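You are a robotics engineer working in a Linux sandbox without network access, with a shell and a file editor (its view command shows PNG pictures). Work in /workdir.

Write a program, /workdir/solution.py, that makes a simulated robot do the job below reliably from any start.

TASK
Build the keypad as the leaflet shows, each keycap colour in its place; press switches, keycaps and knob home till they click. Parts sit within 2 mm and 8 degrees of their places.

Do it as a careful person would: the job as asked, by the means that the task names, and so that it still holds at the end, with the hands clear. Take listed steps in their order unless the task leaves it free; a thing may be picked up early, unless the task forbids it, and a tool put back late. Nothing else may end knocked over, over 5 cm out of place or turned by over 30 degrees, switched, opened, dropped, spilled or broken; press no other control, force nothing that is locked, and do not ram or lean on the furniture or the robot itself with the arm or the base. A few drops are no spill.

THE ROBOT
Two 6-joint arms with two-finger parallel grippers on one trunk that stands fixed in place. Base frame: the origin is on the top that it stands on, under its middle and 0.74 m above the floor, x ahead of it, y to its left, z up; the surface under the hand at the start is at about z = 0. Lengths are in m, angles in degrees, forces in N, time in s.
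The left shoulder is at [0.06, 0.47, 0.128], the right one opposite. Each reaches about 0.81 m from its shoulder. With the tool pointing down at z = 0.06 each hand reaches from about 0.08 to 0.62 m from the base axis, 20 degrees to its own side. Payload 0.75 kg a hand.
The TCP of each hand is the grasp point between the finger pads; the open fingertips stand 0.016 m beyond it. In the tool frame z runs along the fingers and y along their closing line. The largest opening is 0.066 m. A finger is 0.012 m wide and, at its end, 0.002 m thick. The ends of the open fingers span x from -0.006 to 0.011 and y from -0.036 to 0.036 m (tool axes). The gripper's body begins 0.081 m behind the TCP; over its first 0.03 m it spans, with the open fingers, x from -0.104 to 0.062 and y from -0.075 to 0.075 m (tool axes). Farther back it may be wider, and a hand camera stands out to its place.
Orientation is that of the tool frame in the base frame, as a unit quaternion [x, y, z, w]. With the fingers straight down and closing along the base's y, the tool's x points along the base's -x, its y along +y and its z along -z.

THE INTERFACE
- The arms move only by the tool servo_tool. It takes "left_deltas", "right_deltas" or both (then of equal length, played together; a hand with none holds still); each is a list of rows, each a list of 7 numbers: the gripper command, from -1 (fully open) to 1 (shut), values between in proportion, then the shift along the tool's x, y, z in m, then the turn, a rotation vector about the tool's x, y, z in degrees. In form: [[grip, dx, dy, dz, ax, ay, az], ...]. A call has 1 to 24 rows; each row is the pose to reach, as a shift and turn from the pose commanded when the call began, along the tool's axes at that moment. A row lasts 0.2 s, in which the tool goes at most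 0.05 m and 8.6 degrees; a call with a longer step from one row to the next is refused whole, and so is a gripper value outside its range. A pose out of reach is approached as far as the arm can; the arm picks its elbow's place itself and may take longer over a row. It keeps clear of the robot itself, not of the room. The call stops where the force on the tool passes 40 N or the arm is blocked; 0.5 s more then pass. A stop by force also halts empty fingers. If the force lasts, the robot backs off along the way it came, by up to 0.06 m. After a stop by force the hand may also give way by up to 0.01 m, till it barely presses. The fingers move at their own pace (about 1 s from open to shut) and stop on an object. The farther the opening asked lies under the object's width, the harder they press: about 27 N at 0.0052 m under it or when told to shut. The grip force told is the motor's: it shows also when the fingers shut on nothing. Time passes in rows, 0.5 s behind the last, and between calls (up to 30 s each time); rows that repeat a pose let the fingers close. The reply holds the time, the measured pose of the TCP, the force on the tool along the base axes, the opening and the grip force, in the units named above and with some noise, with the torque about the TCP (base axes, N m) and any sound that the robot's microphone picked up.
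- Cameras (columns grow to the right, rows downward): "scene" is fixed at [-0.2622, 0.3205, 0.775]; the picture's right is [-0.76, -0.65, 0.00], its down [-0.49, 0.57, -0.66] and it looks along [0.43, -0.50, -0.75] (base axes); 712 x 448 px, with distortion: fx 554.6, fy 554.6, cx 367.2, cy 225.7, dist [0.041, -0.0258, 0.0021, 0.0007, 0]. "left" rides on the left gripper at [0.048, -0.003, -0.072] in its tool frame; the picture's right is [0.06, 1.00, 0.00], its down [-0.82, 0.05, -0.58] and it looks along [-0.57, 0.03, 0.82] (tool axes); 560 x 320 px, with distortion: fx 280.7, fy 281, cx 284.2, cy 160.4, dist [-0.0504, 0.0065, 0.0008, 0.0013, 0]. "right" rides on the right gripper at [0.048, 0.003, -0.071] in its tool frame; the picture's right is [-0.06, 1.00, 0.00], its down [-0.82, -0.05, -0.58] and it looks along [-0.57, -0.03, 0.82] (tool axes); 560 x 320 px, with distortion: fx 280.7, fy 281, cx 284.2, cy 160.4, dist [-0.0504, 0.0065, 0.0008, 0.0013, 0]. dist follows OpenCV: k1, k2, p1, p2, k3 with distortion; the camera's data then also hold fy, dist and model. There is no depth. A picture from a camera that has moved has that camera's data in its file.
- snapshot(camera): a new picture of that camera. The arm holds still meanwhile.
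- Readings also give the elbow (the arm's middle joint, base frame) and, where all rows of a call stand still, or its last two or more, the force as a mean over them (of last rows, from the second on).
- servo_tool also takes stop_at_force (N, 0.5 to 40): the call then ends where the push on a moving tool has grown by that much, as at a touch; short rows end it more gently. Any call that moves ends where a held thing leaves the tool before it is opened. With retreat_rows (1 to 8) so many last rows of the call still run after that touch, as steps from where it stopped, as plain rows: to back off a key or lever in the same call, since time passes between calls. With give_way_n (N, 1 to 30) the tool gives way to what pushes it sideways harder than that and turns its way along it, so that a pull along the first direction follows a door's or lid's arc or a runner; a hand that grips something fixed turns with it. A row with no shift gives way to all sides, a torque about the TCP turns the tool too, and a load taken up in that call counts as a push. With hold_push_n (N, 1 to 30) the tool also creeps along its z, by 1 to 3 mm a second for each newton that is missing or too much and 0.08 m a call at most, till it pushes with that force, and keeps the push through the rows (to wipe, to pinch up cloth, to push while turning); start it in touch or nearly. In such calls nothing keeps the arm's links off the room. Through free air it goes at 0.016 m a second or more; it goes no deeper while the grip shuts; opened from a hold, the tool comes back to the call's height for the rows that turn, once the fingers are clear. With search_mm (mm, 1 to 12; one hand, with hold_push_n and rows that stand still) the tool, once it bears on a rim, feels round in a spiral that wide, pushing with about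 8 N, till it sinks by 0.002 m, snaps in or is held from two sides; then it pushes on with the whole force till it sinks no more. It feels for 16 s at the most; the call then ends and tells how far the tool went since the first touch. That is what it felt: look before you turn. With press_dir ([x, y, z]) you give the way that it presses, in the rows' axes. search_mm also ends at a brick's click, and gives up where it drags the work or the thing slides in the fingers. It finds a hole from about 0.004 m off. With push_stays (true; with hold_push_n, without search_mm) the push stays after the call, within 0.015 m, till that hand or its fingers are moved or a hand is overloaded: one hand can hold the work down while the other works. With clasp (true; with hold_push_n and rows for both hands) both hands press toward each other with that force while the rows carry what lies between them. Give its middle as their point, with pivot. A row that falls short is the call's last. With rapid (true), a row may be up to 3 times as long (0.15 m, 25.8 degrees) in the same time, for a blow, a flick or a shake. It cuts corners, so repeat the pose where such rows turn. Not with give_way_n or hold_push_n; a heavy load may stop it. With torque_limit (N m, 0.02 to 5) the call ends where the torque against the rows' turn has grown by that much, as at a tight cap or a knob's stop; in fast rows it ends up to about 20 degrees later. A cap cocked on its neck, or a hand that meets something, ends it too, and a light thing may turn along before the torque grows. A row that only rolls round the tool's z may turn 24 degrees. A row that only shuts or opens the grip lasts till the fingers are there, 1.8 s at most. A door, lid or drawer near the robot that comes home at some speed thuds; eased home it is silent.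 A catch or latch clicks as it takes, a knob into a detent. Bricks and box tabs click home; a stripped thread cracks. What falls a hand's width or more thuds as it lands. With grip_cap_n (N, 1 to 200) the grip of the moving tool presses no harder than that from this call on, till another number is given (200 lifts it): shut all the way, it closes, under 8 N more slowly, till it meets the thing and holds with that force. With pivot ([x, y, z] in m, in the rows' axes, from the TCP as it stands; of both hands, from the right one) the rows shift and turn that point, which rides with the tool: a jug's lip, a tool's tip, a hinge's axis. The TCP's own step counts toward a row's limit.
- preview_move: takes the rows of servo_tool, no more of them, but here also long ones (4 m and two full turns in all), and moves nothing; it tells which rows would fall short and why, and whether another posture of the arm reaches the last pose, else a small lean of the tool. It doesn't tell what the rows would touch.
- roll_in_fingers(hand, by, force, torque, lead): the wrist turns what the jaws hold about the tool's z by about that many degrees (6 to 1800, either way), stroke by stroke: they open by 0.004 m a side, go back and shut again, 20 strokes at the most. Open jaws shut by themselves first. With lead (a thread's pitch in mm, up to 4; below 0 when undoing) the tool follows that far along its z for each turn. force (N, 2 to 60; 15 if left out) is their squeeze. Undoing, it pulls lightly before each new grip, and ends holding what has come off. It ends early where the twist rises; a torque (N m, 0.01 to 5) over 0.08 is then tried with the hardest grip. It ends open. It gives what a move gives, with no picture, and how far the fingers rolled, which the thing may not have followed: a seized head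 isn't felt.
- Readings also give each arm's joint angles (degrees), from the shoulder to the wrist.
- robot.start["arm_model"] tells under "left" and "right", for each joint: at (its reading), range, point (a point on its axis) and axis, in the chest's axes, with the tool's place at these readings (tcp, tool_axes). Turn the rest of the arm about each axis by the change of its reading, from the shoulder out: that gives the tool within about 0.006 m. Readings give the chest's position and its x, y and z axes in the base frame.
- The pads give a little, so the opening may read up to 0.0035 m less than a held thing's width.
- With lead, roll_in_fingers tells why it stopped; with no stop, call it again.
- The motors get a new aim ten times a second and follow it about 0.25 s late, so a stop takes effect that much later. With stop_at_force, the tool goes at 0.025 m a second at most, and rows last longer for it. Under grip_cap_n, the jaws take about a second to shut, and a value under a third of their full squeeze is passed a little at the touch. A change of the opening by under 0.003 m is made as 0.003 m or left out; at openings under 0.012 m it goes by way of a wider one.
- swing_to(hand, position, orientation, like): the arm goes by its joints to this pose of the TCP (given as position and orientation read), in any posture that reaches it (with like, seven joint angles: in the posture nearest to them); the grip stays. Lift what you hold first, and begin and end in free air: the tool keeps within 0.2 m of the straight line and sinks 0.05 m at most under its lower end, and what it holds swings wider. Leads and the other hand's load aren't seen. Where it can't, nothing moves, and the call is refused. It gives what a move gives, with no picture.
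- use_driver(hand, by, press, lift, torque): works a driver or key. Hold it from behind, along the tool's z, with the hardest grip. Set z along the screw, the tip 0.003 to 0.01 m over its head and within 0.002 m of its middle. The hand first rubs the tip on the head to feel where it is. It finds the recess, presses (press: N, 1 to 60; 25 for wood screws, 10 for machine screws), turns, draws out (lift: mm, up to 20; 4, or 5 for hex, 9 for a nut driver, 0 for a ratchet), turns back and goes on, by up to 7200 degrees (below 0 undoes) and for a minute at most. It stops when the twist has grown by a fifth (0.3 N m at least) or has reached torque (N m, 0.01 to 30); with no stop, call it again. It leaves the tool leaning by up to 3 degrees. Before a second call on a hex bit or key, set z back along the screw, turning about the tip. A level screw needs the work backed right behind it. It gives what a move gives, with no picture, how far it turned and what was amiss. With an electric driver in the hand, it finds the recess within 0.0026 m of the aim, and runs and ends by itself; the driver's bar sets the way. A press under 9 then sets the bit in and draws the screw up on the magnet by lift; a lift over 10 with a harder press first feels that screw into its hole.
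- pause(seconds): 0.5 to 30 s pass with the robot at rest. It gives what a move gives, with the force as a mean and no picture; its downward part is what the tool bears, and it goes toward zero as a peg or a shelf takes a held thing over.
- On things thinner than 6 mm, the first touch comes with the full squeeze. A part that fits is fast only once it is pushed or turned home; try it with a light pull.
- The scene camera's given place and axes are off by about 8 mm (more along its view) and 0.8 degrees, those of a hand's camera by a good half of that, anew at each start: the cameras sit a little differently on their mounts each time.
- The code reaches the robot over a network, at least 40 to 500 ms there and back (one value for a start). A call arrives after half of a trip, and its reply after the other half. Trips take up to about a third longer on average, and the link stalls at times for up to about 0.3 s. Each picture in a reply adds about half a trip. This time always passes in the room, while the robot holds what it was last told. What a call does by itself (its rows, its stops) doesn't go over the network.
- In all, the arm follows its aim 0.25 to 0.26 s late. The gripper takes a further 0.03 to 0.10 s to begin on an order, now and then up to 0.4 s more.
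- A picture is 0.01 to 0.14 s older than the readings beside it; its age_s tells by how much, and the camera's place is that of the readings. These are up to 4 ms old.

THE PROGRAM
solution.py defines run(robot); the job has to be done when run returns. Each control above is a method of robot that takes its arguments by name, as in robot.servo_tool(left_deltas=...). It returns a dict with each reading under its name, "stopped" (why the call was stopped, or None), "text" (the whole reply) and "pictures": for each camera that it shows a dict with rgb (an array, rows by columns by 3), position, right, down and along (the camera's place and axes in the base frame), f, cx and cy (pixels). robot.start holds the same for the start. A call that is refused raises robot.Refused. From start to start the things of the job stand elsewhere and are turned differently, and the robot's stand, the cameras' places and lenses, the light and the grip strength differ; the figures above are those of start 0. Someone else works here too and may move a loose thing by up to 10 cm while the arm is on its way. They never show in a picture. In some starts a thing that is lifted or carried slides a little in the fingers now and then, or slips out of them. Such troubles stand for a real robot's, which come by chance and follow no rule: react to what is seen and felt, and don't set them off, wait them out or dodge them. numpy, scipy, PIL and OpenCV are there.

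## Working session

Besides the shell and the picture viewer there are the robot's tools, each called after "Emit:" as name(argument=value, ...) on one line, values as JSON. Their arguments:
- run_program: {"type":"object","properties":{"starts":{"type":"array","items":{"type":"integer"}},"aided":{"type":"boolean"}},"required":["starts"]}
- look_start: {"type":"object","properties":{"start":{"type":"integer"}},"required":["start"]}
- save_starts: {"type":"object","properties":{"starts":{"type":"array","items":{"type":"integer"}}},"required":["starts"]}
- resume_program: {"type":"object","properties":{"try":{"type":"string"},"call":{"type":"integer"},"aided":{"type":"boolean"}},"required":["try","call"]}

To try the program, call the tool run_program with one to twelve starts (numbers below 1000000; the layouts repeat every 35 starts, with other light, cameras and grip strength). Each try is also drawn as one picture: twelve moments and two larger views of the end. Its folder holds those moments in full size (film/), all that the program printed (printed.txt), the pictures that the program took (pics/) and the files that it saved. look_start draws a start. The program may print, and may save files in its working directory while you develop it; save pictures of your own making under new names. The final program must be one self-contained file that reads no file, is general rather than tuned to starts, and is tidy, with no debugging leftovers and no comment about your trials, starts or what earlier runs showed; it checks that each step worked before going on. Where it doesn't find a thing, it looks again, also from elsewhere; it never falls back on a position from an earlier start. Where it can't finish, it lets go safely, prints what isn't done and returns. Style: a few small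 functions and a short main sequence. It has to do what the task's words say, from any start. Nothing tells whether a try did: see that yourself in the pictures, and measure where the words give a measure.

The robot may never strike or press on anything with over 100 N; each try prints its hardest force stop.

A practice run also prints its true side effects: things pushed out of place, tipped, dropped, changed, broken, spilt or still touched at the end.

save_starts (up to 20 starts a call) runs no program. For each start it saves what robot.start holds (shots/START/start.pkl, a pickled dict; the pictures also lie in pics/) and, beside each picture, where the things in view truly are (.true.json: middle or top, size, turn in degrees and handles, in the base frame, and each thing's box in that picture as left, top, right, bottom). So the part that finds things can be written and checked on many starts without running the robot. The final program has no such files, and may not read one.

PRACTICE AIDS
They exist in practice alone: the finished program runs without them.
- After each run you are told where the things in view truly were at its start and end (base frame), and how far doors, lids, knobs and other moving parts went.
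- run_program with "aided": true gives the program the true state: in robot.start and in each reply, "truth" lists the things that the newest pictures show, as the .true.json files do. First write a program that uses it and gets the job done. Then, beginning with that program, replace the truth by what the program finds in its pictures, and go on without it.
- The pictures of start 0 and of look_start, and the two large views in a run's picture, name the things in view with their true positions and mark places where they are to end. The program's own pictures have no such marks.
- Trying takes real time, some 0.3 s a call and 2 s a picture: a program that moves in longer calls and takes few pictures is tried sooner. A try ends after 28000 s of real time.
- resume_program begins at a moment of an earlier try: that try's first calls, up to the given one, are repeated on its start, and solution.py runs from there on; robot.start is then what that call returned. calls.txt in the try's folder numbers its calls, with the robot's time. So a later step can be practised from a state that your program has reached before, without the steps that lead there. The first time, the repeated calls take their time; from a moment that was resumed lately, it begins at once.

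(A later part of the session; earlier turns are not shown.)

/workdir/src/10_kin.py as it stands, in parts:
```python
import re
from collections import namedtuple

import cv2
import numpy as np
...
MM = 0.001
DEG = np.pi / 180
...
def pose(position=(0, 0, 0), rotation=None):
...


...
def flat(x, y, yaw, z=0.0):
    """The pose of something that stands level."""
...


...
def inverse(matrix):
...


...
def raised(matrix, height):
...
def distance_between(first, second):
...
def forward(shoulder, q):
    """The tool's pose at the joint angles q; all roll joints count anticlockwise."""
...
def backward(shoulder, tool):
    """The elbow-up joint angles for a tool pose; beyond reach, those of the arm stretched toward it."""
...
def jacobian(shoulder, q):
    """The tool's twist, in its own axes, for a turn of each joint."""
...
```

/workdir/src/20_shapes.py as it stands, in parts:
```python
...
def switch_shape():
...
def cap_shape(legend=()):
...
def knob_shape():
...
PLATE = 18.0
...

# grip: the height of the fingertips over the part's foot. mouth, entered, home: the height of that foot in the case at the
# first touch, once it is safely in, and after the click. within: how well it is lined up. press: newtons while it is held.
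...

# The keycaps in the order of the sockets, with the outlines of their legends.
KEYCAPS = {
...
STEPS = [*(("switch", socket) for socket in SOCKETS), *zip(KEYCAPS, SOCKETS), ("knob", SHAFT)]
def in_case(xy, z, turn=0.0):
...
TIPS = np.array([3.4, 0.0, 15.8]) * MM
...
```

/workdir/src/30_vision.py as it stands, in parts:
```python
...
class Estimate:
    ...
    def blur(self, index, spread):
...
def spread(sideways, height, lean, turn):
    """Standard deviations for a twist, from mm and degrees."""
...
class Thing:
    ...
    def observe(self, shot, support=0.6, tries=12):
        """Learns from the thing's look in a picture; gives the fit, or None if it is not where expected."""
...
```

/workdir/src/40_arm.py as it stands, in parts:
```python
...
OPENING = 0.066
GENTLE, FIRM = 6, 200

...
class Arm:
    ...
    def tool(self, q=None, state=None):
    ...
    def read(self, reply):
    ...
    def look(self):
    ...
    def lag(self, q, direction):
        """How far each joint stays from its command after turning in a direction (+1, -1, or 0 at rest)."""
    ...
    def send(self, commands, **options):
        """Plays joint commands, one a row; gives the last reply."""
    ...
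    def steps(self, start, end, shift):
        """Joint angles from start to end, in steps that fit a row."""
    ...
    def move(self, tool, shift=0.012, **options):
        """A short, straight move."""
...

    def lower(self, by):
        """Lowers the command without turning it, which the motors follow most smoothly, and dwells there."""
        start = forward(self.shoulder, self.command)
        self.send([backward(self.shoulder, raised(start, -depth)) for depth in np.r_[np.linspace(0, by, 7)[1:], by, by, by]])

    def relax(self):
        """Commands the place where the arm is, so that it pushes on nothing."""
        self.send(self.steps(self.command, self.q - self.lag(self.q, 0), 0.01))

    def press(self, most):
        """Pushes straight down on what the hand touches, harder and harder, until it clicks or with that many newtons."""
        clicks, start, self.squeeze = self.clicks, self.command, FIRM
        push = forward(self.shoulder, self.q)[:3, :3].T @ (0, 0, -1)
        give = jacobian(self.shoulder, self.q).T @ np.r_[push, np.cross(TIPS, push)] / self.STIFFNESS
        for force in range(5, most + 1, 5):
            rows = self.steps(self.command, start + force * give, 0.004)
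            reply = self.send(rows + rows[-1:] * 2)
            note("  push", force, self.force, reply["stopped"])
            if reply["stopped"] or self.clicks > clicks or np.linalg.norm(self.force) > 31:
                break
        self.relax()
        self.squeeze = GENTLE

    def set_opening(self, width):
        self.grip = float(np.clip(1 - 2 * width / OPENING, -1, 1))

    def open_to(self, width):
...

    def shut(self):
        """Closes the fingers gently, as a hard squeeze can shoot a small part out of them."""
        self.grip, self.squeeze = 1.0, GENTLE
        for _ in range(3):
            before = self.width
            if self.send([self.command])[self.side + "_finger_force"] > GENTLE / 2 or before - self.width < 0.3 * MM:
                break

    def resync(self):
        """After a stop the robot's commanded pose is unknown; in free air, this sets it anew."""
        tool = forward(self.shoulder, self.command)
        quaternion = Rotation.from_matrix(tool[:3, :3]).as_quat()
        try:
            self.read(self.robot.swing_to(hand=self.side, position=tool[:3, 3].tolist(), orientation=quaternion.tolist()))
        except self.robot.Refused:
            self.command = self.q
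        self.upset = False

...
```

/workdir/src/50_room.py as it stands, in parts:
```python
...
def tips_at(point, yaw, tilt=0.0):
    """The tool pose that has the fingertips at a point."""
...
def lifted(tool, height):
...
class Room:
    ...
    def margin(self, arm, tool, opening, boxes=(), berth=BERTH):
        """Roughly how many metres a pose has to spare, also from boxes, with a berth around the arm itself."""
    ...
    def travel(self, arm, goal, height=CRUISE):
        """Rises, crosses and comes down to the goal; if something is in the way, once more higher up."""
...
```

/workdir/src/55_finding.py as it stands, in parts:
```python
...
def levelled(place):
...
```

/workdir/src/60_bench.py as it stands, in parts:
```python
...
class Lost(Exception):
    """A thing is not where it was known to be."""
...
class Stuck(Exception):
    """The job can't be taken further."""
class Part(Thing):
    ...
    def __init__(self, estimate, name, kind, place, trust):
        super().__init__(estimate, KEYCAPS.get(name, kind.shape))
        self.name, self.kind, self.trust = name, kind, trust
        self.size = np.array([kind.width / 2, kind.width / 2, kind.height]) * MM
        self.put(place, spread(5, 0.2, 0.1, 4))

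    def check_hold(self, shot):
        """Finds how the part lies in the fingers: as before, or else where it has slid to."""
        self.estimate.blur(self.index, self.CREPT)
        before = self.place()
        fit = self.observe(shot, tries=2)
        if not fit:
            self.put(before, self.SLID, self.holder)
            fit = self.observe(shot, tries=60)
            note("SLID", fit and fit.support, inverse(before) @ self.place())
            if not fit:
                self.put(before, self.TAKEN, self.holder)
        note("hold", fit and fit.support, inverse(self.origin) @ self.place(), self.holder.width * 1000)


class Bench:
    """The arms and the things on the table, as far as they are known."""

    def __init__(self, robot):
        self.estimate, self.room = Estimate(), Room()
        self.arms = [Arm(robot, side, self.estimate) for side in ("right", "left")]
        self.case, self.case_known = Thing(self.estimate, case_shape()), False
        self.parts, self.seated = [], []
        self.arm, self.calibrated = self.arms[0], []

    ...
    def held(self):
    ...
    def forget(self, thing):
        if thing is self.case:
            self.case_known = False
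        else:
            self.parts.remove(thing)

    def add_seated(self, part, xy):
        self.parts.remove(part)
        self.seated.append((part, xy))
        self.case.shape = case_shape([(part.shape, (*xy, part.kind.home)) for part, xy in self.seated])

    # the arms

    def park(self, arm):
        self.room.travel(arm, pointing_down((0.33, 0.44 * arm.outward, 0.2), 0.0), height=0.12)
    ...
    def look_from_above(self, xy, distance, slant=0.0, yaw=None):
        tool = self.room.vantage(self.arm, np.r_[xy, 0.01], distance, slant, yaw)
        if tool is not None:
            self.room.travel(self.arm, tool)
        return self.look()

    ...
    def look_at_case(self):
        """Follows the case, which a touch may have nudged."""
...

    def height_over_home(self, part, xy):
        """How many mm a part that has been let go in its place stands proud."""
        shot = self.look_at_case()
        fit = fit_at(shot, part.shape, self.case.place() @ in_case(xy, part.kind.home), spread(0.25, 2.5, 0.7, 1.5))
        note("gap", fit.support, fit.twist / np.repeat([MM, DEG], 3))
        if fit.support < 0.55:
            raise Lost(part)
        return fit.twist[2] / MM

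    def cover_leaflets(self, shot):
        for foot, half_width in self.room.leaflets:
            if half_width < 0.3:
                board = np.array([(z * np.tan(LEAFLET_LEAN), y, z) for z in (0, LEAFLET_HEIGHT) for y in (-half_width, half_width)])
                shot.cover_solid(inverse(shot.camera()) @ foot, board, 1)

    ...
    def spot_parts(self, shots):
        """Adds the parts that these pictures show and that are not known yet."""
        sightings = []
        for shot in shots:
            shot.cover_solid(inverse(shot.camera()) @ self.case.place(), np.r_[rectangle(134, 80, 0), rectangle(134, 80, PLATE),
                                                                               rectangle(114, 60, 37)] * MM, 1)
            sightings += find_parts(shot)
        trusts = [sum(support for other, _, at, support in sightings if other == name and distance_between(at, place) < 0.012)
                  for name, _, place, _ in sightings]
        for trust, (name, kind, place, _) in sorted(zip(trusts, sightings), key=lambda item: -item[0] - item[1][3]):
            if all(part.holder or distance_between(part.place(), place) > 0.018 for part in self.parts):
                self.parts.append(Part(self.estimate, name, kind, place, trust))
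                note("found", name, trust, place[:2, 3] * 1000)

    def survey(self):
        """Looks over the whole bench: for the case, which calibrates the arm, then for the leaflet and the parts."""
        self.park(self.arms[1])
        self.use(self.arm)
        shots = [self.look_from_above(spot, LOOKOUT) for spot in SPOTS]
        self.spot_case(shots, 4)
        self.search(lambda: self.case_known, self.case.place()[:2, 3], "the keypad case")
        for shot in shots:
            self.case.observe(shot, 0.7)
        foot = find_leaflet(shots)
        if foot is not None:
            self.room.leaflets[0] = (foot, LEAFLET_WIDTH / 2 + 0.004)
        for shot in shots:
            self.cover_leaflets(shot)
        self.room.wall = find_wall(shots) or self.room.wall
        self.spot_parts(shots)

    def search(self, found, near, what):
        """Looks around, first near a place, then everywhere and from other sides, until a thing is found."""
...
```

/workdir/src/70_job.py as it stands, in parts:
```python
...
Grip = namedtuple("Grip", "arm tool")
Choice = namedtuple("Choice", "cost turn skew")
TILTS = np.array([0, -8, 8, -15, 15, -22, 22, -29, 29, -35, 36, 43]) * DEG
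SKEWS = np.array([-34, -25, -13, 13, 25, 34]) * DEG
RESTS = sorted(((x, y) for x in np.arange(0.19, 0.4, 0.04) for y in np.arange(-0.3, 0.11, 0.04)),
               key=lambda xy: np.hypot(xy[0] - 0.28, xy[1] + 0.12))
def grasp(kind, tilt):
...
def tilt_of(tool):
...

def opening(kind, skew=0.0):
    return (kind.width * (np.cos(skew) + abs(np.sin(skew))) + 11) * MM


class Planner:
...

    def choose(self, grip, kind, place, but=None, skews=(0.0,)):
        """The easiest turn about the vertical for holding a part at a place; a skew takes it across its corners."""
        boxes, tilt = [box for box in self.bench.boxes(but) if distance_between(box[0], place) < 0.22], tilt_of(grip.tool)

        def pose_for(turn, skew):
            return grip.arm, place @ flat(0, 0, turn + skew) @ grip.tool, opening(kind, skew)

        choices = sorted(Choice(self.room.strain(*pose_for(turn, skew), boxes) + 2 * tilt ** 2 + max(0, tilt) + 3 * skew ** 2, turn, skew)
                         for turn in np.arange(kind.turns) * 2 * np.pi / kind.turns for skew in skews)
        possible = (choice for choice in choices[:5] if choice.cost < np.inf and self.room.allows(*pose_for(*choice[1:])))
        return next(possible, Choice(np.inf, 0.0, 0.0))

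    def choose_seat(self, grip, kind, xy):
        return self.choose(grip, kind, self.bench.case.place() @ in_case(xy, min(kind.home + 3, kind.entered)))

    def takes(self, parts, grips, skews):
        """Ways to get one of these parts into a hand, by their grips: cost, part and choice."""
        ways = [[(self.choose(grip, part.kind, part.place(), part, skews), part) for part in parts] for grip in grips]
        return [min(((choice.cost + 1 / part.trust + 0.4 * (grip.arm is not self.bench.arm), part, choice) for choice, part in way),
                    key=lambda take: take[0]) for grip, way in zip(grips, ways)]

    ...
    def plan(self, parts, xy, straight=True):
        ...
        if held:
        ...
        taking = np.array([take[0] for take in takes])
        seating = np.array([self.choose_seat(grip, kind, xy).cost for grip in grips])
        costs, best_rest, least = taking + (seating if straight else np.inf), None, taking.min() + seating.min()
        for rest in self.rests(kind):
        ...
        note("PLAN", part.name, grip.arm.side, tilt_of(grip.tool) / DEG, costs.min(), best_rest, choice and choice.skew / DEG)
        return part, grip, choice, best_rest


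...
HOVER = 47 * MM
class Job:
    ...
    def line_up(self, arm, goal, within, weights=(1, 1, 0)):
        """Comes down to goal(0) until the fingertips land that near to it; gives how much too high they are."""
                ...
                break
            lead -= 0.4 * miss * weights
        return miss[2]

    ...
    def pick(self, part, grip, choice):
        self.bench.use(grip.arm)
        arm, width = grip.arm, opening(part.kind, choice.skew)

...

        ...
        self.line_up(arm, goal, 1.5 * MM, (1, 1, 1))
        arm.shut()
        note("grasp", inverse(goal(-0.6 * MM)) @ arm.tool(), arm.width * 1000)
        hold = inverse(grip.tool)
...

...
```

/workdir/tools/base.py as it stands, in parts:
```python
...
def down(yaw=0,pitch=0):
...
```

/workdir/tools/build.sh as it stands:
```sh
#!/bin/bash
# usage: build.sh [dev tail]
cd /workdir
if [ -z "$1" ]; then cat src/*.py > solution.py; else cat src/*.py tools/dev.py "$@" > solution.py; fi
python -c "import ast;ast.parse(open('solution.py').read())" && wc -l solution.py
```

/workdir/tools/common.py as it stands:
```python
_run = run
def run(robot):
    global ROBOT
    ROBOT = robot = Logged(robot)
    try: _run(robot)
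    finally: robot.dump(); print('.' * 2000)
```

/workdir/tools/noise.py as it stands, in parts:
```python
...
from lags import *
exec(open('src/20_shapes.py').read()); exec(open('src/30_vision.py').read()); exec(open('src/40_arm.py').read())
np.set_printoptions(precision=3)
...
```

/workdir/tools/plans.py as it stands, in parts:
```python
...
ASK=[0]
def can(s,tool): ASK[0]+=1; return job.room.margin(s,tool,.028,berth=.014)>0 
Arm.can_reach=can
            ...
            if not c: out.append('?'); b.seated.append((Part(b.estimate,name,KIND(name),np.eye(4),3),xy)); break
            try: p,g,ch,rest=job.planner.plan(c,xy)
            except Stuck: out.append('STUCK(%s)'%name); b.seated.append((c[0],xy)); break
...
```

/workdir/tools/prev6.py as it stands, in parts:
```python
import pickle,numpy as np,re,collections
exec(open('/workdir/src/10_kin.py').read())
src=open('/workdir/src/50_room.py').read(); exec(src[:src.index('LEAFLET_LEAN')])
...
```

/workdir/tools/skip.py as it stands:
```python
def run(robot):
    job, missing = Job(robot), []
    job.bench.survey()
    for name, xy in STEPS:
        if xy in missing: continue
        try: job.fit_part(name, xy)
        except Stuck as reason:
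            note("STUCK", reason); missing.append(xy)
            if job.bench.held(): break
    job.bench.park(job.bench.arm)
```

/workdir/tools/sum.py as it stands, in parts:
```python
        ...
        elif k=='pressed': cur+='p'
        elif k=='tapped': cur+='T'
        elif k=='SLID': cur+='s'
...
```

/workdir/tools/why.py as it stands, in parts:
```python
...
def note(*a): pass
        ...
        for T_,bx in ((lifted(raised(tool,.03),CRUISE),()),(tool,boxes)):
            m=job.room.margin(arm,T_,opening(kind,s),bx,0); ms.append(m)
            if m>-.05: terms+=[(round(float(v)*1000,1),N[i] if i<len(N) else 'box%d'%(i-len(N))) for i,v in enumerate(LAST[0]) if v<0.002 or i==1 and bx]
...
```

```bash
cd /workdir && cp -r src out/src_023 && python - <<'E'
import re
def sub(f,a,b):
    s=open('src/'+f).read(); assert s.count(a)==1,(f,a,s.count(a)); open('src/'+f,'w').write(s.replace(a,b))
def between(f,a,b,new):
    s=open('src/'+f).read(); i=s.index(a); j=s.index(b,i) if b else len(s); open('src/'+f,'w').write(s[:i]+new+s[j:])
between('20_shapes.py','# grip: the height','# The keycaps in the order','''# Heights over the part's foot: of its body, its top and the fingertips that grip it. Heights of that foot in the case: at the
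# first touch (mouth), once it is safely in, and after the click. It goes in when it is lined up to within so many mm.
Kind = namedtuple("Kind", "shape width body top grip mouth entered home within turns")
SWITCH = Kind(switch_shape(), 15.6, body=11, top=15, grip=7.5, mouth=PLATE, entered=15.8, home=13.2, within=0.55, turns=4)
CAP = Kind(cap_shape(), 17.6, body=10, top=10, grip=3, mouth=28.2, entered=26.6, home=25, within=0.8, turns=4)
KNOB = Kind(knob_shape(), 26.1, body=16, top=16, grip=6, mouth=32, entered=27.5, home=21, within=0.7, turns=24)

''')
sub('40_arm.py','GENTLE, FIRM = 6, 200','LIGHT, GENTLE, FIRM = 3, 6, 200')
between('40_arm.py','    def lower(self, by):','    def relax(self):','''    def sinking(self):
        """How the joints turn for each metre that the tool goes straight down."""
        return np.linalg.solve(jacobian(self.shoulder, self.q), np.r_[-forward(self.shoulder, self.q)[2, :3], 0, 0, 0])

    def lower(self, by):
        """Lowers the command without turning it, which the motors follow most smoothly, bears down a little and eases off."""
        start, deepest = forward(self.shoulder, self.command), by + min(3.5 * MM, 8 / (self.STIFFNESS @ self.sinking() ** 2))
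        depths = np.r_[np.linspace(0, deepest, 7)[1:], deepest, deepest, deepest, by]
        self.send([backward(self.shoulder, raised(start, -depth)) for depth in depths])

''')
between('40_arm.py','    def press(self, most):','    def set_opening','''    def press(self):
        """Pushes straight down on what the hand touches, harder and harder, until it clicks or the force is at its limit."""
        clicks = self.clicks
        for force in (8, 13, 18, 23, 28):
            push = -force * forward(self.shoulder, self.q)[2, :3]
            give = jacobian(self.shoulder, self.q).T @ np.r_[push, np.cross(TIPS, push)] / self.STIFFNESS
            rows = self.steps(self.command, self.q - self.lag(self.q, self.sinking().clip(-1, 1)) + give, 0.004)
            reply = self.send(rows + rows[-1:] * 2)
            note("  push", force, self.force, reply["stopped"])
            if reply["stopped"] or self.clicks > clicks or np.linalg.norm(self.force) > 31:
                break
        self.relax()

''')
between('40_arm.py','    def shut(self):','    def resync','''    def shut(self, squeeze):
        """Closes the fingers until they hold with that many newtons, while the arm keeps its place."""
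        self.relax()
        self.grip, self.squeeze = 1.0, squeeze
        for _ in range(3):
            before = self.width
            if self.send([self.command])[self.side + "_finger_force"] > squeeze / 2 or before - self.width < 0.3 * MM:
                break

''')
sub('60_bench.py','kind.height]) * MM','kind.body]) * MM')
between('60_bench.py','    def check_hold(self, shot):','class Bench:','''    def check_hold(self, shot):
        """Finds how the part lies in the fingers: as before, or else where it has slid to."""
        self.estimate.blur(self.index, self.CREPT)
        before = self.place()
        fit = self.observe(shot, tries=2)
        if not fit:
            self.put(before, self.SLID, self.holder)
            fit = self.observe(shot, tries=60)
            note("SLID", fit and fit.support, inverse(before) @ self.place())
            if not fit:
                self.put(before, self.TAKEN, self.holder)
        self.hold_known = fit is not None
        note("hold", fit and fit.support, inverse(self.origin) @ self.place(), self.holder.width * 1000)


''')
sub('60_bench.py','self.name, self.kind, self.trust = name, kind, trust','self.name, self.kind, self.trust, self.hold_known = name, kind, trust, False')
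sub('60_bench.py','self.parts, self.seated = [], []','self.parts, self.seated, self.doubted = [], [], []')
sub('60_bench.py','''            self.parts.remove(thing)

''','''            self.parts.remove(thing)
            self.doubted.append(thing.place())

    def candidates(self, name):
        """The part in the hand, or else the likeliest parts of that name, as many as are still to go in."""
        wanted = sum(step == name for step, _ in STEPS) - sum(part.name == name for part, _ in self.seated)
        named = sorted((part for part in self.parts if part.name == name), key=lambda part: -part.trust)
        return [self.held()] if self.held() else named[:wanted]

''')
between('60_bench.py','        trusts = [sum(','    def survey','''        trusts = [sum(support - 0.5 for other, _, at, support in sightings if other == name and distance_between(at, place) < 0.012)
                  - 0.1 * sum(distance_between(at, place) < 0.018 for at in self.doubted) for name, _, place, _ in sightings]
        for trust, (name, kind, place, _) in sorted(zip(trusts, sightings), key=lambda item: -item[0] - item[1][3]):
            if trust > 0.18 and all(part.holder or distance_between(part.place(), place) > 0.018 for part in self.parts):
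                self.parts.append(Part(self.estimate, name, kind, place, trust))
                note("found", name, trust, place[:2, 3] * 1000)

''')
between('60_bench.py','    def height_over_home','    def cover_leaflets','')
sub('60_bench.py','''            self.room.travel(self.arm, tool)
''','''            with suppress(Blocked):
                self.room.travel(self.arm, tool)
''')
sub('10_kin.py','from collections import namedtuple\n','from collections import namedtuple\nfrom contextlib import suppress\n')
# planner
sub('70_job.py','''Choice = namedtuple("Choice", "cost turn skew")
''','''Choice = namedtuple("Choice", "cost turn skew")
Plan = namedtuple("Plan", "part grip take rest seat")
ROOMY, SNUG = 11, 5.5
''')
sub('70_job.py','''def opening(kind, skew=0.0):
    return (kind.width * (np.cos(skew) + abs(np.sin(skew))) + 11) * MM''','''def opening(kind, play, skew=0.0):
    return (kind.width * (np.cos(skew) + abs(np.sin(skew))) + play) * MM''')
sub('70_job.py','but=None, skews=(0.0,)):','but=None, skews=(0.0,), play=ROOMY):')
sub('70_job.py','@ grip.tool, opening(kind, skew)','@ grip.tool, opening(kind, play, skew)')
sub('70_job.py','min(kind.home + 3, kind.entered)))','min(kind.home + 3, kind.entered)), play=SNUG)')
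sub('70_job.py','choice.cost + 1 / part.trust +','choice.cost + 0.3 / part.trust +')
sub('70_job.py','''        seating = np.array([self.choose_seat(grip, kind, xy).cost for grip in grips])
''','''        seats = [self.choose_seat(grip, kind, xy) for grip in grips]
        seating = np.array([seat.cost for seat in seats])
''')
sub('70_job.py','return part, grip, choice, best_rest','return Plan(part, grip, choice, best_rest, seats[costs.argmin()])')
sub('70_job.py','lead -= 0.4 * miss','lead -= 0.2 * miss')
sub('70_job.py','opening(part.kind, choice.skew)','opening(part.kind, ROOMY, choice.skew)')
between('70_job.py','        arm.shut()\n',None,'''        arm.shut(GENTLE)
        note("grasp", inverse(goal(-0.6 * MM)) @ arm.tool(), arm.width * 1000)
        self.take_up(part, grip, choice.skew)
        arm.move(raised(arm.tool(), 0.02))
        self.bench.look()

    def take_up(self, part, grip, skew=0.0):
        """From now on the part rides with the fingers, which have shut on it and turned it square to themselves."""
        hold = inverse(grip.tool)
        hold[[0, 2], 3] = (inverse(grip.arm.tool()) @ part.place())[[0, 2], 3]
        part.put(hold @ flat(0, 0, -skew / 2), part.TAKEN + spread(2, 0, 0, 17) * abs(skew) / SKEWS[-1], grip.arm)

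    def let_go(self, part, place, play):
        arm = part.holder
        arm.relax()
        arm.open_to(opening(part.kind, play))
        part.put(place, spread(2, 0.2, 0.1, 4))
        arm.move(raised(arm.tool(), 0.028))

    def put_down(self, part, rest):
        arm = part.holder
        place = rest @ flat(0, 0, self.planner.choose(Grip(arm, inverse(part.place())), part.kind, rest).turn)
        self.room.travel(arm, raised(place @ inverse(part.place()), 0.03))
        self.bench.look()
        arm.move(raised(place @ inverse(part.place()), 0.006))
        arm.lower((arm.tool() @ part.place())[2, 3])
        note("rest", arm.tool() @ part.place(), arm.force)
        self.let_go(part, levelled(arm.tool() @ part.place()), ROOMY)

    def insert(self, part, socket):
        """Sets the held part into its socket and presses it as far as the grip allows; tells whether it went in."""
        arm, kind, clicks, aim = part.holder, part.kind, part.holder.clicks, np.zeros(2)

        def goal(height):
            return raised(socket(kind.mouth + 2.5) @ pose((*aim, height)) @ inverse(part.place()), 0)

        def foot():
            """In mm, how far off the middle and how high the part's foot is, and whether it is seen to stand upright."""
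            self.bench.look_at_case()
            place = inverse(socket(0)) @ arm.tool() @ part.place()
            return place[:2, 3] / MM, place[2, 3] / MM, part.hold_known and place[2, 2] > np.cos(7 * DEG)

        self.room.travel(arm, goal(HOVER - (kind.mouth + 2.5) * MM))
        foot()
        arm.squeeze = FIRM
        for _ in range(5):
            if self.room.margin(arm, goal(0), arm.width, berth=0) < -0.004:
                break
            arm.move(goal(5.5 * MM), 0.006)
            foot()
            arm.lower(self.line_up(arm, goal, kind.within * MM) + (kind.mouth + 2.5 - kind.entered) * MM)
            miss, depth, upright = foot()
            note("down", np.r_[miss, depth], arm.force, arm.clicks - clicks, upright)
            if arm.clicks == clicks and upright and (depth < kind.entered or np.hypot(*miss) < kind.within + 0.3):
                arm.press()
                miss, depth, upright = foot()
                note("pressed", arm.clicks - clicks, np.r_[miss, depth], upright)
            if arm.clicks > clicks or upright and (depth < kind.entered + 0.2 or kind is CAP and np.hypot(*miss) < 0.6):
                return True
            arm.relax()
            aim = 0.5 * aim - 0.35 * np.clip(miss, -1, 1) * MM
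        arm.move(lifted(arm.tool(), CRUISE))
        return False

    def tap(self, part, grip, socket):
        """Presses a part home with the tips of the shut fingers."""
        arm, clicks, tilt = grip.arm, grip.arm.clicks, tilt_of(grip.tool)

        def goal(height):
            above = socket(part.kind.home + part.kind.top + 3.5) @ tips_at((0, 0, height), 0.0, tilt)
            return above @ pose((-np.sign(tilt + 0.1) * 2.5 * MM, 0, 0))

        self.bench.look_at_case()
        arm.open_to(0)
        arm.lower(self.line_up(arm, goal, 1 * MM) + 2.5 * MM)
        if arm.clicks == clicks:
            arm.press()
        note("tapped", arm.clicks - clicks, inverse(goal(-2.5 * MM)) @ arm.tool())
        arm.relax()
        arm.move(raised(arm.tool(), 0.02))
        arm.open_to(opening(part.kind, SNUG))

    def comes_away(self, part, grip, socket):
        """Tries a part with a light pull: the fingers slide off one that is fast, and lift one that is not."""
        arm = grip.arm
        part.put(socket(part.kind.home + 0.5), spread(1, 1.5, 2, 3))
        if not part.observe(self.bench.look_at_case(), 0.55):
            raise Lost(part)
        self.line_up(arm, lambda height: raised(socket(part.kind.home + 1) @ grip.tool, height), 1.2 * MM, (1, 1, 1))
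        arm.shut(LIGHT)
        gripped = arm.width
        self.take_up(part, grip)
        with suppress(Slipped):
            arm.move(raised(arm.tool(), 0.02), 0.002)
        note("pulled", gripped * 1000, arm.width * 1000, arm.upset)
        if gripped < (part.kind.width - 4) * MM:
            raise Lost(part)
        return not arm.upset and arm.width > gripped - 2 * MM

    def seat(self, part, xy, turn):
        """Puts the held part in and sees to it that it has clicked home; tells whether that worked."""
        arm, clicks = part.holder, part.holder.clicks

        def socket(height):
            return self.case.place() @ in_case(xy, height, turn)

        if not self.insert(part, socket):
            return False
        grip = Grip(arm, grasp(part.kind, tilt_of(inverse(socket(0)) @ arm.tool())))
        self.let_go(part, socket(part.kind.home), SNUG)
        if arm.clicks == clicks:
            self.tap(part, grip, socket)
        if arm.clicks == clicks:
            if self.comes_away(part, grip, socket):
                return False
            arm.open_to(opening(part.kind, SNUG))
        self.bench.add_seated(part, xy)
        note("SEATED", part.name, arm.clicks - clicks)
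        return True

    def fit_part(self, name, xy):
        """One step of the leaflet: finds, takes and seats a part, and starts anew where something is not as expected."""
        bench, straight = self.bench, True
        for _ in range(14):
            try:
                bench.arm.squeeze = GENTLE
                bench.search(lambda: bench.case_known, self.case.place()[:2, 3], "the keypad case")
                bench.search(lambda: bench.candidates(name), self.last_seen, "the " + name)
                if not bench.held() and bench.arm.width > 0.04:
                    bench.arm.open_to(0.03)
                plan = self.planner.plan(bench.candidates(name), xy, straight)
                if not plan.part.holder:
                    self.last_seen = plan.part.place()[:2, 3]
                    self.pick(plan.part, plan.grip, plan.take)
                if plan.rest is not None:
                    self.put_down(plan.part, plan.rest)
                elif self.seat(plan.part, xy, plan.seat.turn):
                    return
                straight = plan.rest is not None
            except Lost as lost:
                note("LOST", getattr(lost.thing, "name", "case"))
                bench.forget(lost.thing)
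                straight = True
            except Slipped:
                note("SLIPPED", bench.held() and bench.held().name, bench.arm.tool())
                self.last_seen = bench.arm.tool()[:2, 3]
                if bench.held():
                    bench.forget(bench.held())
            except Blocked:
                note("BLOCKED")
        raise Stuck("the " + name + " would not go in")


def run(robot):
    job, done = Job(robot), 0
    try:
        job.bench.survey()
        for name, xy in STEPS:
            job.fit_part(name, xy)
            done += 1
    except Stuck as reason:
        print("Stopped:", reason, "- not done:", ", ".join(name for name, _ in STEPS[done:]))
    job.bench.park(job.bench.arm)
''')
sub('70_job.py','return raised(socket(kind.mouth + 2.5) @ pose((*aim, height)) @ inverse(part.place()), 0)','return socket(kind.mouth + 2.5) @ pose((*aim, height)) @ inverse(part.place())')
E
sed -i 's/try: p,g,ch,rest=job.planner.plan(c,xy)/try: p,g,ch,rest,_=job.planner.plan(c,xy)/; s/berth=.014/berth=.004/' tools/plans.py
sed -i 's/opening(kind,s)/opening(kind,SNUG if what.isdigit() else ROOMY,s)/' tools/why.py
sed -i "s/elif k=='tapped': cur+='T'/elif k=='tapped': cur+='T'\n        elif k=='pulled': cur+='U'/" tools/sum.py
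tools/build.sh tools/skip.py tools/common.py; cat tools/common.py | head -5; python tools/plans.py 8 22 26 29 25 32 0
```

```text
1530 solution.py
_run = run
def run(robot):
    global ROBOT
    ROBOT = robot = Logged(robot)
    try: _run(robot)
8 0 0 0 0 0 0 0 0 0 -29k34> 0 0 -22 0 2s 5
22 0 L0 L-8 L-22 -15 ? 0 0 -8 0 -15k25> -8 -15 -22 2s 15
26 0 0 0 0 0 L-35 0 -8 0 0 0 0 -8 2s 11
29 -15 -15 -22 -22 -29 L-15> -29 -15 STUCK(yellow keycap) STUCK(green keycap) -22 STUCK(white keycap) STUCK(purple keycap) -29 2s 32
25 -35 -29 -22 -35 -29 -22 -35 -29 -22 -35 -35 -22 -8 2s 3
32 -8 -8 -8 -15 -22 -22 -8 -22 L-15 -15 0> L-22 0> L-29 -22 2s 0
0 L0 L-8 L-8 0> L-15 -35 -29 -29 43> L0 -22> L-15 L-22 0> L-15 L-15 -29 3s 9
```

```bash
cd /workdir && cat > tools/ed.py <<'E'
def sub(f,a,b):
    s=open('/workdir/src/'+f).read(); assert s.count(a)==1,(f,a,s.count(a)); open('/workdir/src/'+f,'w').write(s.replace(a,b))
def between(f,a,b,new):
    s=open('/workdir/src/'+f).read(); i=s.index(a); j=s.index(b,i) if b else len(s); open('/workdir/src/'+f,'w').write(s[:i]+new+s[j:])
E
python - <<'E'
exec(open('tools/ed.py').read())
between('70_job.py','    def choose_seat','    def takes','''    def choose_seat(self, grip, kind, xy):
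        """Likewise for a socket; where nothing else will do, the fingers go into the gap between two seated parts."""
        place = self.bench.case.place() @ in_case(xy, min(kind.home + 3, kind.entered))
        choice = self.choose(grip, kind, place, play=SNUG)
        if choice.cost < np.inf:
            return choice
        choice = self.choose(grip, kind, place, play=1.5)
        return choice._replace(cost=choice.cost + 2)

''')
E
tools/build.sh tools/skip.py tools/common.py; python tools/plans.py 29 32 0
```

```text
1536 solution.py
29 -15 -15 -22 -22 -29 L-15> -29 -15 STUCK(yellow keycap) STUCK(green keycap) -22 STUCK(white keycap) STUCK(purple keycap) -29 2s 35
32 -8 -8 -8 -15 -22 -22 -8 -22 L-15 -15 0> L-22 0> L-29 -22 2s 0
0 L0 L-8 L-8 0> L-15 -35 -29 -29 43> L0 -22> L-15 L-22 0> L-15 L-15 -29 3s 9
```

Emit:
run_program(starts=[8,13,26,29,6,17])

```text
start 8: the program ran to its end; ended at 342 s after 224 calls; force stops 0; side effects: none; picture: runs/027_start8/film.png
truly, at the start (base frame, m): keypad case middle [0.27, -0.119, 0.016], turned 11.0 degrees; key switch middle [0.405, -0.135, 0.008], turned 125.0 degrees; red keycap middle [0.146, -0.15, 0.005], turned -146.0 degrees; key switch middle [0.41, -0.077, 0.008], turned 125.0 degrees; yellow keycap middle [0.311, -0.44, 0.005], turned 119.0 degrees; key switch middle [0.382, -0.015, 0.008], turned -92.0 degrees; green keycap middle [0.405, -0.374, 0.005], turned 47.0 degrees; key switch middle [0.368, -0.054, 0.008], turned -8.0 degrees; blue keycap middle [0.179, -0.529, 0.005], turned -14.0 degrees; key switch middle [0.35, -0.253, 0.008], turned 85.0 degrees; white keycap middle [0.309, -0.275, 0.005], turned -77.0 degrees; key switch middle [0.29, 0.033, 0.008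], turned -118.0 degrees; purple keycap middle [0.111, -0.103, 0.005], turned 31.0 degrees; volume knob middle [0.21, -0.241, 0.008], turned -31.0 degrees; clock leaflet middle [0.567, 0.46, 0.133], turned -90.0 degrees; gold cover plate middle [0.373, 0.46, 0.014], turned -88.0 degrees
truly, at the end (base frame, m): keypad case middle [0.27, -0.119, 0.016], turned 11.0 degrees; key switch middle [0.405, -0.135, 0.008], turned 125.0 degrees; red keycap middle [0.221, -0.109, 0.03], turned -78.0 degrees; key switch middle [0.41, -0.077, 0.008], turned 125.0 degrees; yellow keycap middle [0.245, -0.104, 0.03], turned 101.0 degrees; key switch middle [0.27, -0.099, 0.021], turned -169.0 degrees; green keycap middle [0.405, -0.374, 0.005], turned 47.0 degrees; blue keycap middle [0.179, -0.529, 0.005], turned -14.0 degrees; white keycap middle [0.309, -0.275, 0.005], turned -77.0 degrees; key switch middle [0.294, 0.086, 0.008], turned -118.0 degrees; purple keycap middle [0.111, -0.103, 0.005], turned 31.0 degrees; volume knob middle [0.313, -0.121, 0.029], turned -33.0 degrees; gold cover plate middle [0.373, 0.46, 0.014], turned -88.0 degrees; cover rest middle [0.373, 0.46, 0.006], turned -90.0 degrees; black sleeve middle [0.338, 0.285, 0.01], turned 90.0 degrees; round buzzer middle [0.283, 0.285, 0.006], turned -90.0 degrees
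3 24.1] None
 209  318.8 SLID 0.68 [ 2.49 -0.04 10.13] rpy [0.2  4.44 0.11]
 209  318.8 hold 0.68 [ 2.49 -0.04 10.13] rpy [0.2  4.44 0.11] 25.10
 209  318.8 case 0.78 138 [-0.07 -0.03  0.09]
 209  318.8 pressed 0 [-1.13  0.4  22.22] True
 213  322.8 case 0.77 169 [-0.02 -0.45 -0.  ]
 216  327.4 line [-0.83  0.37  0.4 ]
 218  331.4   push 8 [ 1.5  4.6 13.8] None
 219  332.8   push 13 [ 0.6  1.9 14.6] None
 220  334.0 tapped 1 [-0.72  0.9   0.3 ] rpy [-0.06 -0.15 -0.09]
 223  337.4 SEATED knob 1
.............................................................................................................................................................................................................................................................................................................................................................................................................................................................................................................................................................................................................................................................................................................................................................................................................................................................................................................................................................................................................................................................................................................................................................................................................................................................................................................................................................................................................................................................................................................................................................................................................................................................................................................................................................................................................................................................................................................................................................................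...................................................................................................

start 13: the program ran to its end; ended at 891 s after 517 calls; force stops 0; side effects: none; picture: runs/027_start13/film.png
truly, at the start (base frame, m): keypad case middle [0.215, -0.334, 0.016], turned -36.0 degrees; key switch middle [0.105, -0.045, 0.008], turned -143.0 degrees; red keycap middle [0.412, -0.25, 0.005], turned 19.0 degrees; key switch middle [0.374, -0.209, 0.008], turned 0.0 degrees; yellow keycap middle [0.24, -0.14, 0.005], turned -131.0 degrees; key switch middle [0.265, -0.03, 0.008], turned -113.0 degrees; green keycap middle [0.319, -0.425, 0.005], turned -142.0 degrees; key switch middle [0.331, 0.163, 0.008], turned 81.0 degrees; blue keycap middle [0.208, -0.047, 0.005], turned 135.0 degrees; key switch middle [0.241, 0.073, 0.008], turned 177.0 degrees; white keycap middle [0.321, -0.145, 0.005], turned 76.0 degrees; key switch middle [0.3, 0.026, 0.008], turned -75.0 degrees; purple keycap middle [0.364, -0.103, 0.005], turned 108.0 degrees; volume knob middle [0.312, -0.075, 0.008], turned -34.0 degrees; clock leaflet middle [0.567, 0.51, 0.133], turned -90.0 degrees; gold cover plate middle [0.373, 0.51, 0.014], turned -88.0 degrees
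truly, at the end (base frame, m): keypad case middle [0.172, -0.246, 0.016], turned -43.0 degrees; red keycap middle [0.152, -0.2, 0.03], turned -43.0 degrees; yellow keycap middle [0.17, -0.217, 0.03], turned -43.0 degrees; green keycap middle [0.189, -0.234, 0.03], turned -43.0 degrees; blue keycap middle [0.125, -0.229, 0.03], turned 137.0 degrees; white keycap middle [0.143, -0.246, 0.03], turned 137.0 degrees; key switch middle [0.125, -0.229, 0.021], turned 47.0 degrees; purple keycap middle [0.161, -0.263, 0.03], turned -134.0 degrees; volume knob middle [0.196, -0.282, 0.029], turned -16.0 degrees; gold cover plate middle [0.373, 0.51, 0.014], turned -88.0 degrees; cover rest middle [0.373, 0.51, 0.006], turned -90.0 degrees; brass thumb nut middle [0.395, 0.33, 0.007], turned -90.0 degrees; black sleeve middle [0.338, 0.28, 0.01], turned 90.0 degrees; brass thumb nut middle [0.395, 0.27, 0.007], turned -90.0 degrees; blue timer module middle [0.283, 0.26, 0.006], turned -82.0 degrees; clock leaflet middle [0.567, 0.51, 0.133], turned -90.0 degrees
[1.21 0.04 2.78] rpy [-0.11 -0.58  0.01]
 501  862.9 hold 0.93 [1.21 0.04 2.78] rpy [-0.11 -0.58  0.01] 24.80
 501  862.9 case 0.78 185 [ 0.06 -0.79 -0.34]
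 501  862.9 pressed 0 [-0.11  0.86 22.34] True
 505  868.3 case 0.85 310 [0.18 0.07 0.04]
 508  874.3 line [0.14 0.08 0.61]
 510  878.8   push 8 [ 0.1 -2.6  9.6] None
 511  880.2   push 13 [ 2.7  3.3 18.1] None
 512  881.6   push 18 [ 5.1  5.7 22.9] None
 513  882.9 tapped 1 [0.63 0.53 0.24] rpy [-0.77 -0.14  1.05]
 516  887.0 SEATED knob 1
................................................................................................................................................................................................................................................................................................................................................................................................................................................................................................................................................................................................................................................................................................................................................................................................................................................................................................................................................................................................................................................................................................................................................................................................................................................................................................................................................................................................................................................................................................................................................................................................................................................................................................................................................................................................................................................................................................................................................................................................................................................................................

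start 26: the program ran to its end; ended at 667 s after 460 calls; force stops 0; side effects: none; picture: runs/027_start26/film.png
truly, at the start (base frame, m): keypad case middle [0.307, -0.191, 0.016], turned -81.0 degrees; key switch middle [0.367, -0.385, 0.008], turned 22.0 degrees; red keycap middle [0.141, -0.252, 0.005], turned -141.0 degrees; key switch middle [0.393, -0.219, 0.008], turned -42.0 degrees; yellow keycap middle [0.381, 0.014, 0.005], turned 97.0 degrees; key switch middle [0.386, -0.131, 0.008], turned -153.0 degrees; green keycap middle [0.228, -0.126, 0.005], turned -42.0 degrees; key switch middle [0.267, -0.407, 0.008], turned -22.0 degrees; blue keycap middle [0.282, -0.315, 0.005], turned -61.0 degrees; key switch middle [0.306, 0.166, 0.008], turned 28.0 degrees; white keycap middle [0.256, -0.36, 0.005], turned -55.0 degrees; key switch middle [0.156, -0.162, 0.008], turned 1.0 degrees; purple keycap middle [0.464, -0.302, 0.005], turned 88.0 degrees; volume knob middle [0.185, -0.441, 0.008], turned -174.0 degrees; blue timer module middle [0.333, 0.21, 0.006], turned -82.0 degrees; red power module middle [0.273, 0.21, 0.008], turned -96.0 degrees
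truly, at the end (base frame, m): keypad case middle [0.306, -0.191, 0.016], turned -81.0 degrees; red keycap middle [0.319, -0.142, 0.03], turned -171.0 degrees; key switch middle [0.283, -0.173, 0.021], turned 9.0 degrees; yellow keycap middle [0.323, -0.167, 0.03], turned -81.0 degrees; key switch middle [0.319, -0.142, 0.021], turned -171.0 degrees; green keycap middle [0.327, -0.192, 0.03], turned 9.0 degrees; key switch middle [0.327, -0.192, 0.021], turned 99.0 degrees; blue keycap middle [0.279, -0.149, 0.03], turned 9.0 degrees; key switch middle [0.287, -0.198, 0.021], turned -171.0 degrees; white keycap middle [0.283, -0.173, 0.03], turned 9.0 degrees; key switch middle [0.279, -0.149, 0.021], turned 10.0 degrees; purple keycap middle [0.287, -0.198, 0.03], turned 99.0 degrees; volume knob middle [0.303, -0.234, 0.029], turned -136.0 degrees; black sleeve middle [0.388, 0.285, 0.01], turned 90.0 degrees; brass thumb nut middle [0.445, 0.28, 0.007], turned -90.0 degrees; black sleeve middle [0.388, 0.23, 0.01], turned 90.0 degrees
2 2.05]
 450  653.1 line [ 0.3  -0.01  0.36]
 452  655.7 hold 0.83 [ 0.55 -0.03 -0.76] rpy [-0.14 -0.12 -0.01] 24.60
 452  655.7 case 0.89 211 [ 0.02 -0.12  0.26]
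 452  655.7 down [ 0.05  0.65 24.55] [-4.1 -1.9  0. ] 0 True
 453  657.5   push 8 [2.1 1.  8.3] None
 454  659.0   push 13 [ 1.5  1.8 16.4] None
 456  660.0 hold 0.88 [ 0.52 -0.03 -0.69] rpy [-0.18 -0.01 -0.01] 24.60
 456  660.0 case 0.86 205 [-0.17  0.21  0.11]
 456  660.0 pressed 1 [ 0.32  0.73 21.38] True
 459  664.1 SEATED knob 1
................................................................................................................................................................................................................................................................................................................................................................................................................................................................................................................................................................................................................................................................................................................................................................................................................................................................................................................................................................................................................................................................................................................................................................................................................................................................................................................................................................................................................................................................................................................................................................................................................................................................................................................................................................................................................................................................................................................................................................................................................................................................................

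start 29: the program crashed; ended at 380 s after 240 calls; force stops 0; side effects: kp switch0 is still touched; picture: runs/027_start29/film.png
truly, at the start (base frame, m): keypad case middle [0.037, -0.291, 0.016], turned -110.0 degrees; key switch middle [0.269, 0.086, 0.008], turned -176.0 degrees; red keycap middle [0.324, -0.192, 0.005], turned -68.0 degrees; key switch middle [0.2, -0.176, 0.008], turned -59.0 degrees; yellow keycap middle [0.225, -0.115, 0.005], turned -23.0 degrees; key switch middle [0.285, -0.084, 0.008], turned -44.0 degrees; green keycap middle [0.315, -0.348, 0.005], turned -40.0 degrees; key switch middle [0.231, 0.059, 0.008], turned 123.0 degrees; blue keycap middle [0.337, -0.289, 0.005], turned 62.0 degrees; key switch middle [0.133, 0.116, 0.008], turned 13.0 degrees; white keycap middle [0.238, 0.017, 0.005], turned 54.0 degrees; key switch middle [0.38, -0.176, 0.008], turned -19.0 degrees; purple keycap middle [0.263, -0.176, 0.005], turned 139.0 degrees; volume knob middle [0.378, -0.402, 0.008], turned -132.0 degrees; keypad leaflet middle [0.542, 0.007, 0.133], turned -92.0 degrees; blue timer module middle [0.283, 0.26, 0.006], turned -82.0 degrees
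truly, at the end (base frame, m): keypad case middle [0.038, -0.292, 0.016], turned -111.0 degrees; key switch middle [0.063, -0.273, 0.029], turned -110.0 degrees; red keycap middle [0.324, -0.192, 0.005], turned -68.0 degrees; yellow keycap middle [0.225, -0.115, 0.005], turned -23.0 degrees; key switch middle [0.073, -0.256, 0.021], turned -110.0 degrees; green keycap middle [0.315, -0.348, 0.005], turned -40.0 degrees; key switch middle [0.231, 0.059, 0.008], turned 123.0 degrees; blue keycap middle [0.337, -0.289, 0.005], turned 62.0 degrees; key switch middle [0.133, 0.116, 0.008], turned 13.0 degrees; white keycap middle [0.238, 0.017, 0.005], turned 54.0 degrees; key switch middle [0.38, -0.176, 0.008], turned -19.0 degrees; purple keycap middle [0.263, -0.176, 0.005], turned 139.0 degrees; volume knob middle [0.378, -0.402, 0.008], turned -132.0 degrees; round buzzer middle [0.283, 0.335, 0.006], turned -90.0 degrees; brass thumb nut middle [0.395, 0.33, 0.007], turned -90.0 degrees; controller chip middle [0.223, 0.335, 0.004], turned -85.0 degrees
............................................................................................................................................................................................................................................................................................................................................................................................................................................................................................................................................................................................................................................................................................................................................................................................................................................................................................................................................................................................................................................................................................................................................................................................................................................................................................................................................................................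...........................................................................................................................................................................................................................................................................................................................................................................................................................................
Traceback (most recent call last):
  File "solution.py", line 1535, in run
    try: _run(robot)
         ~~~~^^^^^^^
  File "solution.py", line 1530, in run
    job.bench.park(job.bench.arm)
    ~~~~~~~~~~~~~~^^^^^^^^^^^^^^^
  File "solution.py", line 1055, in park
    self.room.travel(arm, pointing_down((0.33, 0.44 * arm.outward, 0.2), 0.0), height=0.12)
    ~~~~~~~~~~~~~~~~^^^^^^^^^^^^^^^^^^^^^^^^^^^^^^^^^^^^^^^^^^^^^^^^^^^^^^^^^^^^^^^^^^^^^^^
  File "solution.py", line 839, in travel
    raise Blocked()
<run_path>.Blocked

start 6: the program ran to its end; ended at 791 s after 478 calls; force stops 0; side effects: none; picture: runs/027_start6/film.png
truly, at the start (base frame, m): keypad case middle [0.374, 0.036, 0.016], turned 178.0 degrees; key switch middle [0.175, -0.205, 0.008], turned -177.0 degrees; red keycap middle [0.333, -0.422, 0.005], turned 144.0 degrees; key switch middle [0.216, -0.094, 0.008], turned -8.0 degrees; yellow keycap middle [0.33, -0.236, 0.005], turned -22.0 degrees; key switch middle [0.261, -0.127, 0.008], turned 159.0 degrees; green keycap middle [0.291, -0.337, 0.005], turned -22.0 degrees; key switch middle [0.323, -0.046, 0.008], turned -23.0 degrees; blue keycap middle [0.218, -0.487, 0.005], turned 40.0 degrees; key switch middle [0.345, -0.101, 0.008], turned -102.0 degrees; white keycap middle [0.351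, -0.332, 0.005], turned 140.0 degrees; key switch middle [0.188, -0.059, 0.008], turned 42.0 degrees; purple keycap middle [0.094, -0.278, 0.005], turned -178.0 degrees; volume knob middle [0.292, -0.174, 0.008], turned -109.0 degrees; blue timer module middle [0.333, 0.21, 0.006], turned -82.0 degrees; keypad leaflet middle [0.577, -0.251, 0.133], turned -94.0 degrees
truly, at the end (base frame, m): keypad case middle [0.373, 0.029, 0.016], turned 175.0 degrees; key switch middle [0.37, 0.049, 0.021], turned -5.0 degrees; red keycap middle [0.417, 0.005, 0.03], turned -5.0 degrees; key switch middle [0.417, 0.005, 0.021], turned 175.0 degrees; yellow keycap middle [0.392, 0.007, 0.03], turned 85.0 degrees; key switch middle [0.42, 0.045, 0.021], turned -5.0 degrees; green keycap middle [0.367, 0.009, 0.03], turned 86.0 degrees; key switch middle [0.392, 0.007, 0.021], turned 175.0 degrees; blue keycap middle [0.42, 0.045, 0.03], turned -94.0 degrees; key switch middle [0.395, 0.047, 0.021], turned 85.0 degrees; white keycap middle [0.395, 0.047, 0.03], turned -96.0 degrees; key switch middle [0.367, 0.009, 0.021], turned -95.0 degrees; purple keycap middle [0.37, 0.049, 0.03], turned -7.0 degrees; volume knob middle [0.332, 0.043, 0.029], turned 52.0 degrees; gold cover plate middle [0.423, 0.46, 0.014], turned -88.0 degrees; round buzzer middle [0.333, 0.285, 0.006], turned -90.0 degrees
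.49] rpy [ 0.15 -0.19  0.01] 24.50
 467  768.7 case 0.86 214 [-0.07  0.05  0.35]
 467  768.7 down [-1.84  0.4  25.64] [2.3 2.  2.1] 0 True
 468  771.0   push 8 [5.9 8.3 8.5] None
 469  772.6   push 13 [-0.1 -4.   9.6] None
 470  774.3   push 18 [ 4.7  7.6 17.7] None
 471  775.8   push 23 [ 6.8 11.1 21.2] None
 473  777.5 hold 0.77 [-0.19  0.08 -0.6 ] rpy [ 0.16 -0.21  0.  ] 24.50
 473  777.5 case 0.84 196 [0.49 0.27 0.08]
 473  777.5 pressed 1 [-0.7   0.32 20.82] True
 476  781.7 SEATED knob 1
.............................................................................................................................................................................................................................................................................................................................................................................................................................................................................................................................................................................................................................................................................................................................................................................................................................................................................................................................................................................................................................................................................................................................................................................................................................................................................................................................................................................................................................................................................................................................................................................................................................................................................................................................................................................................................................................................................................................................................................................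...................................................................................................

start 17: the program ran to its end; ended at 715 s after 424 calls; force stops 0; side effects: none; picture: runs/027_start17/film.png
truly, at the start (base frame, m): keypad case middle [0.25, -0.077, 0.016], turned 120.0 degrees; key switch middle [0.279, 0.056, 0.008], turned -176.0 degrees; red keycap middle [0.116, 0.016, 0.005], turned 9.0 degrees; key switch middle [0.131, -0.166, 0.008], turned -140.0 degrees; yellow keycap middle [0.179, -0.422, 0.005], turned -80.0 degrees; key switch middle [0.127, -0.21, 0.008], turned 78.0 degrees; green keycap middle [0.186, -0.293, 0.005], turned -165.0 degrees; key switch middle [0.15, 0.076, 0.008], turned -152.0 degrees; blue keycap middle [0.267, -0.299, 0.005], turned -125.0 degrees; key switch middle [0.306, -0.246, 0.008], turned -86.0 degrees; white keycap middle [0.063, -0.26, 0.005], turned -159.0 degrees; key switch middle [0.386, -0.148, 0.008], turned 123.0 degrees; purple keycap middle [0.379, 0.039, 0.005], turned 15.0 degrees; volume knob middle [0.186, -0.188, 0.008], turned -62.0 degrees; clock leaflet middle [0.567, 0.51, 0.133], turned -90.0 degrees; gold cover plate middle [0.373, 0.51, 0.014], turned -88.0 degrees
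truly, at the end (base frame, m): keypad case middle [0.25, -0.076, 0.016], turned 121.0 degrees; key switch middle [0.23, -0.083, 0.021], turned -150.0 degrees; red keycap middle [0.256, -0.126, 0.03], turned 30.0 degrees; key switch middle [0.29, -0.106, 0.021], turned -149.0 degrees; yellow keycap middle [0.243, -0.105, 0.03], turned 31.0 degrees; key switch middle [0.243, -0.105, 0.021], turned 121.0 degrees; green keycap middle [0.23, -0.083, 0.03], turned -59.0 degrees; key switch middle [0.278, -0.084, 0.021], turned -59.0 degrees; blue keycap middle [0.29, -0.106, 0.03], turned -149.0 degrees; white keycap middle [0.278, -0.084, 0.03], turned -59.0 degrees; purple keycap middle [0.265, -0.063, 0.03], turned -60.0 degrees; volume knob middle [0.237, -0.035, 0.029], turned -61.0 degrees; black sleeve middle [0.338, 0.28, 0.01], turned 90.0 degrees; clock leaflet middle [0.567, 0.51, 0.133], turned -90.0 degrees; brass thumb nut middle [0.395, 0.27, 0.007], turned -90.0 degrees; blue timer module middle [0.283, 0.26, 0.006], turned -82.0 degrees
-0.93]
 415  697.6 hold 0.70 [-0.22 -0.01 -0.07] rpy [0.09 0.15 0.  ] 24.80
 415  697.6 case 0.91 176 [-0.06  0.06  0.  ]
 415  697.6 down [ 0.36 -0.63 26.51] [1.  0.9 4.4] 0 True
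 416  700.1   push 8 [ 5.1 11.3 16.6] None
 417  701.7   push 13 [ 3.9  6.8 14.3] None
 418  703.2   push 18 [ 3.5  9.6 18.4] None
 420  704.6 hold 0.82 [-0.12 -0.02  0.18] rpy [0.11 0.35 0.  ] 24.80
 420  704.6 case 0.86 184 [-0.21  0.37  0.15]
 420  704.6 pressed 1 [-0.53 -0.63 20.94] True
 423  709.4 SEATED knob 1
................................................................................................................................................................................................................................................................................................................................................................................................................................................................................................................................................................................................................................................................................................................................................................................................................................................................................................................................................................................................................................................................................................................................................................................................................................................................................................................................................................................................................................................................................................................................................................................................................................................................................................................................................................................................................................................................................................................................................................................................................................................................................
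```

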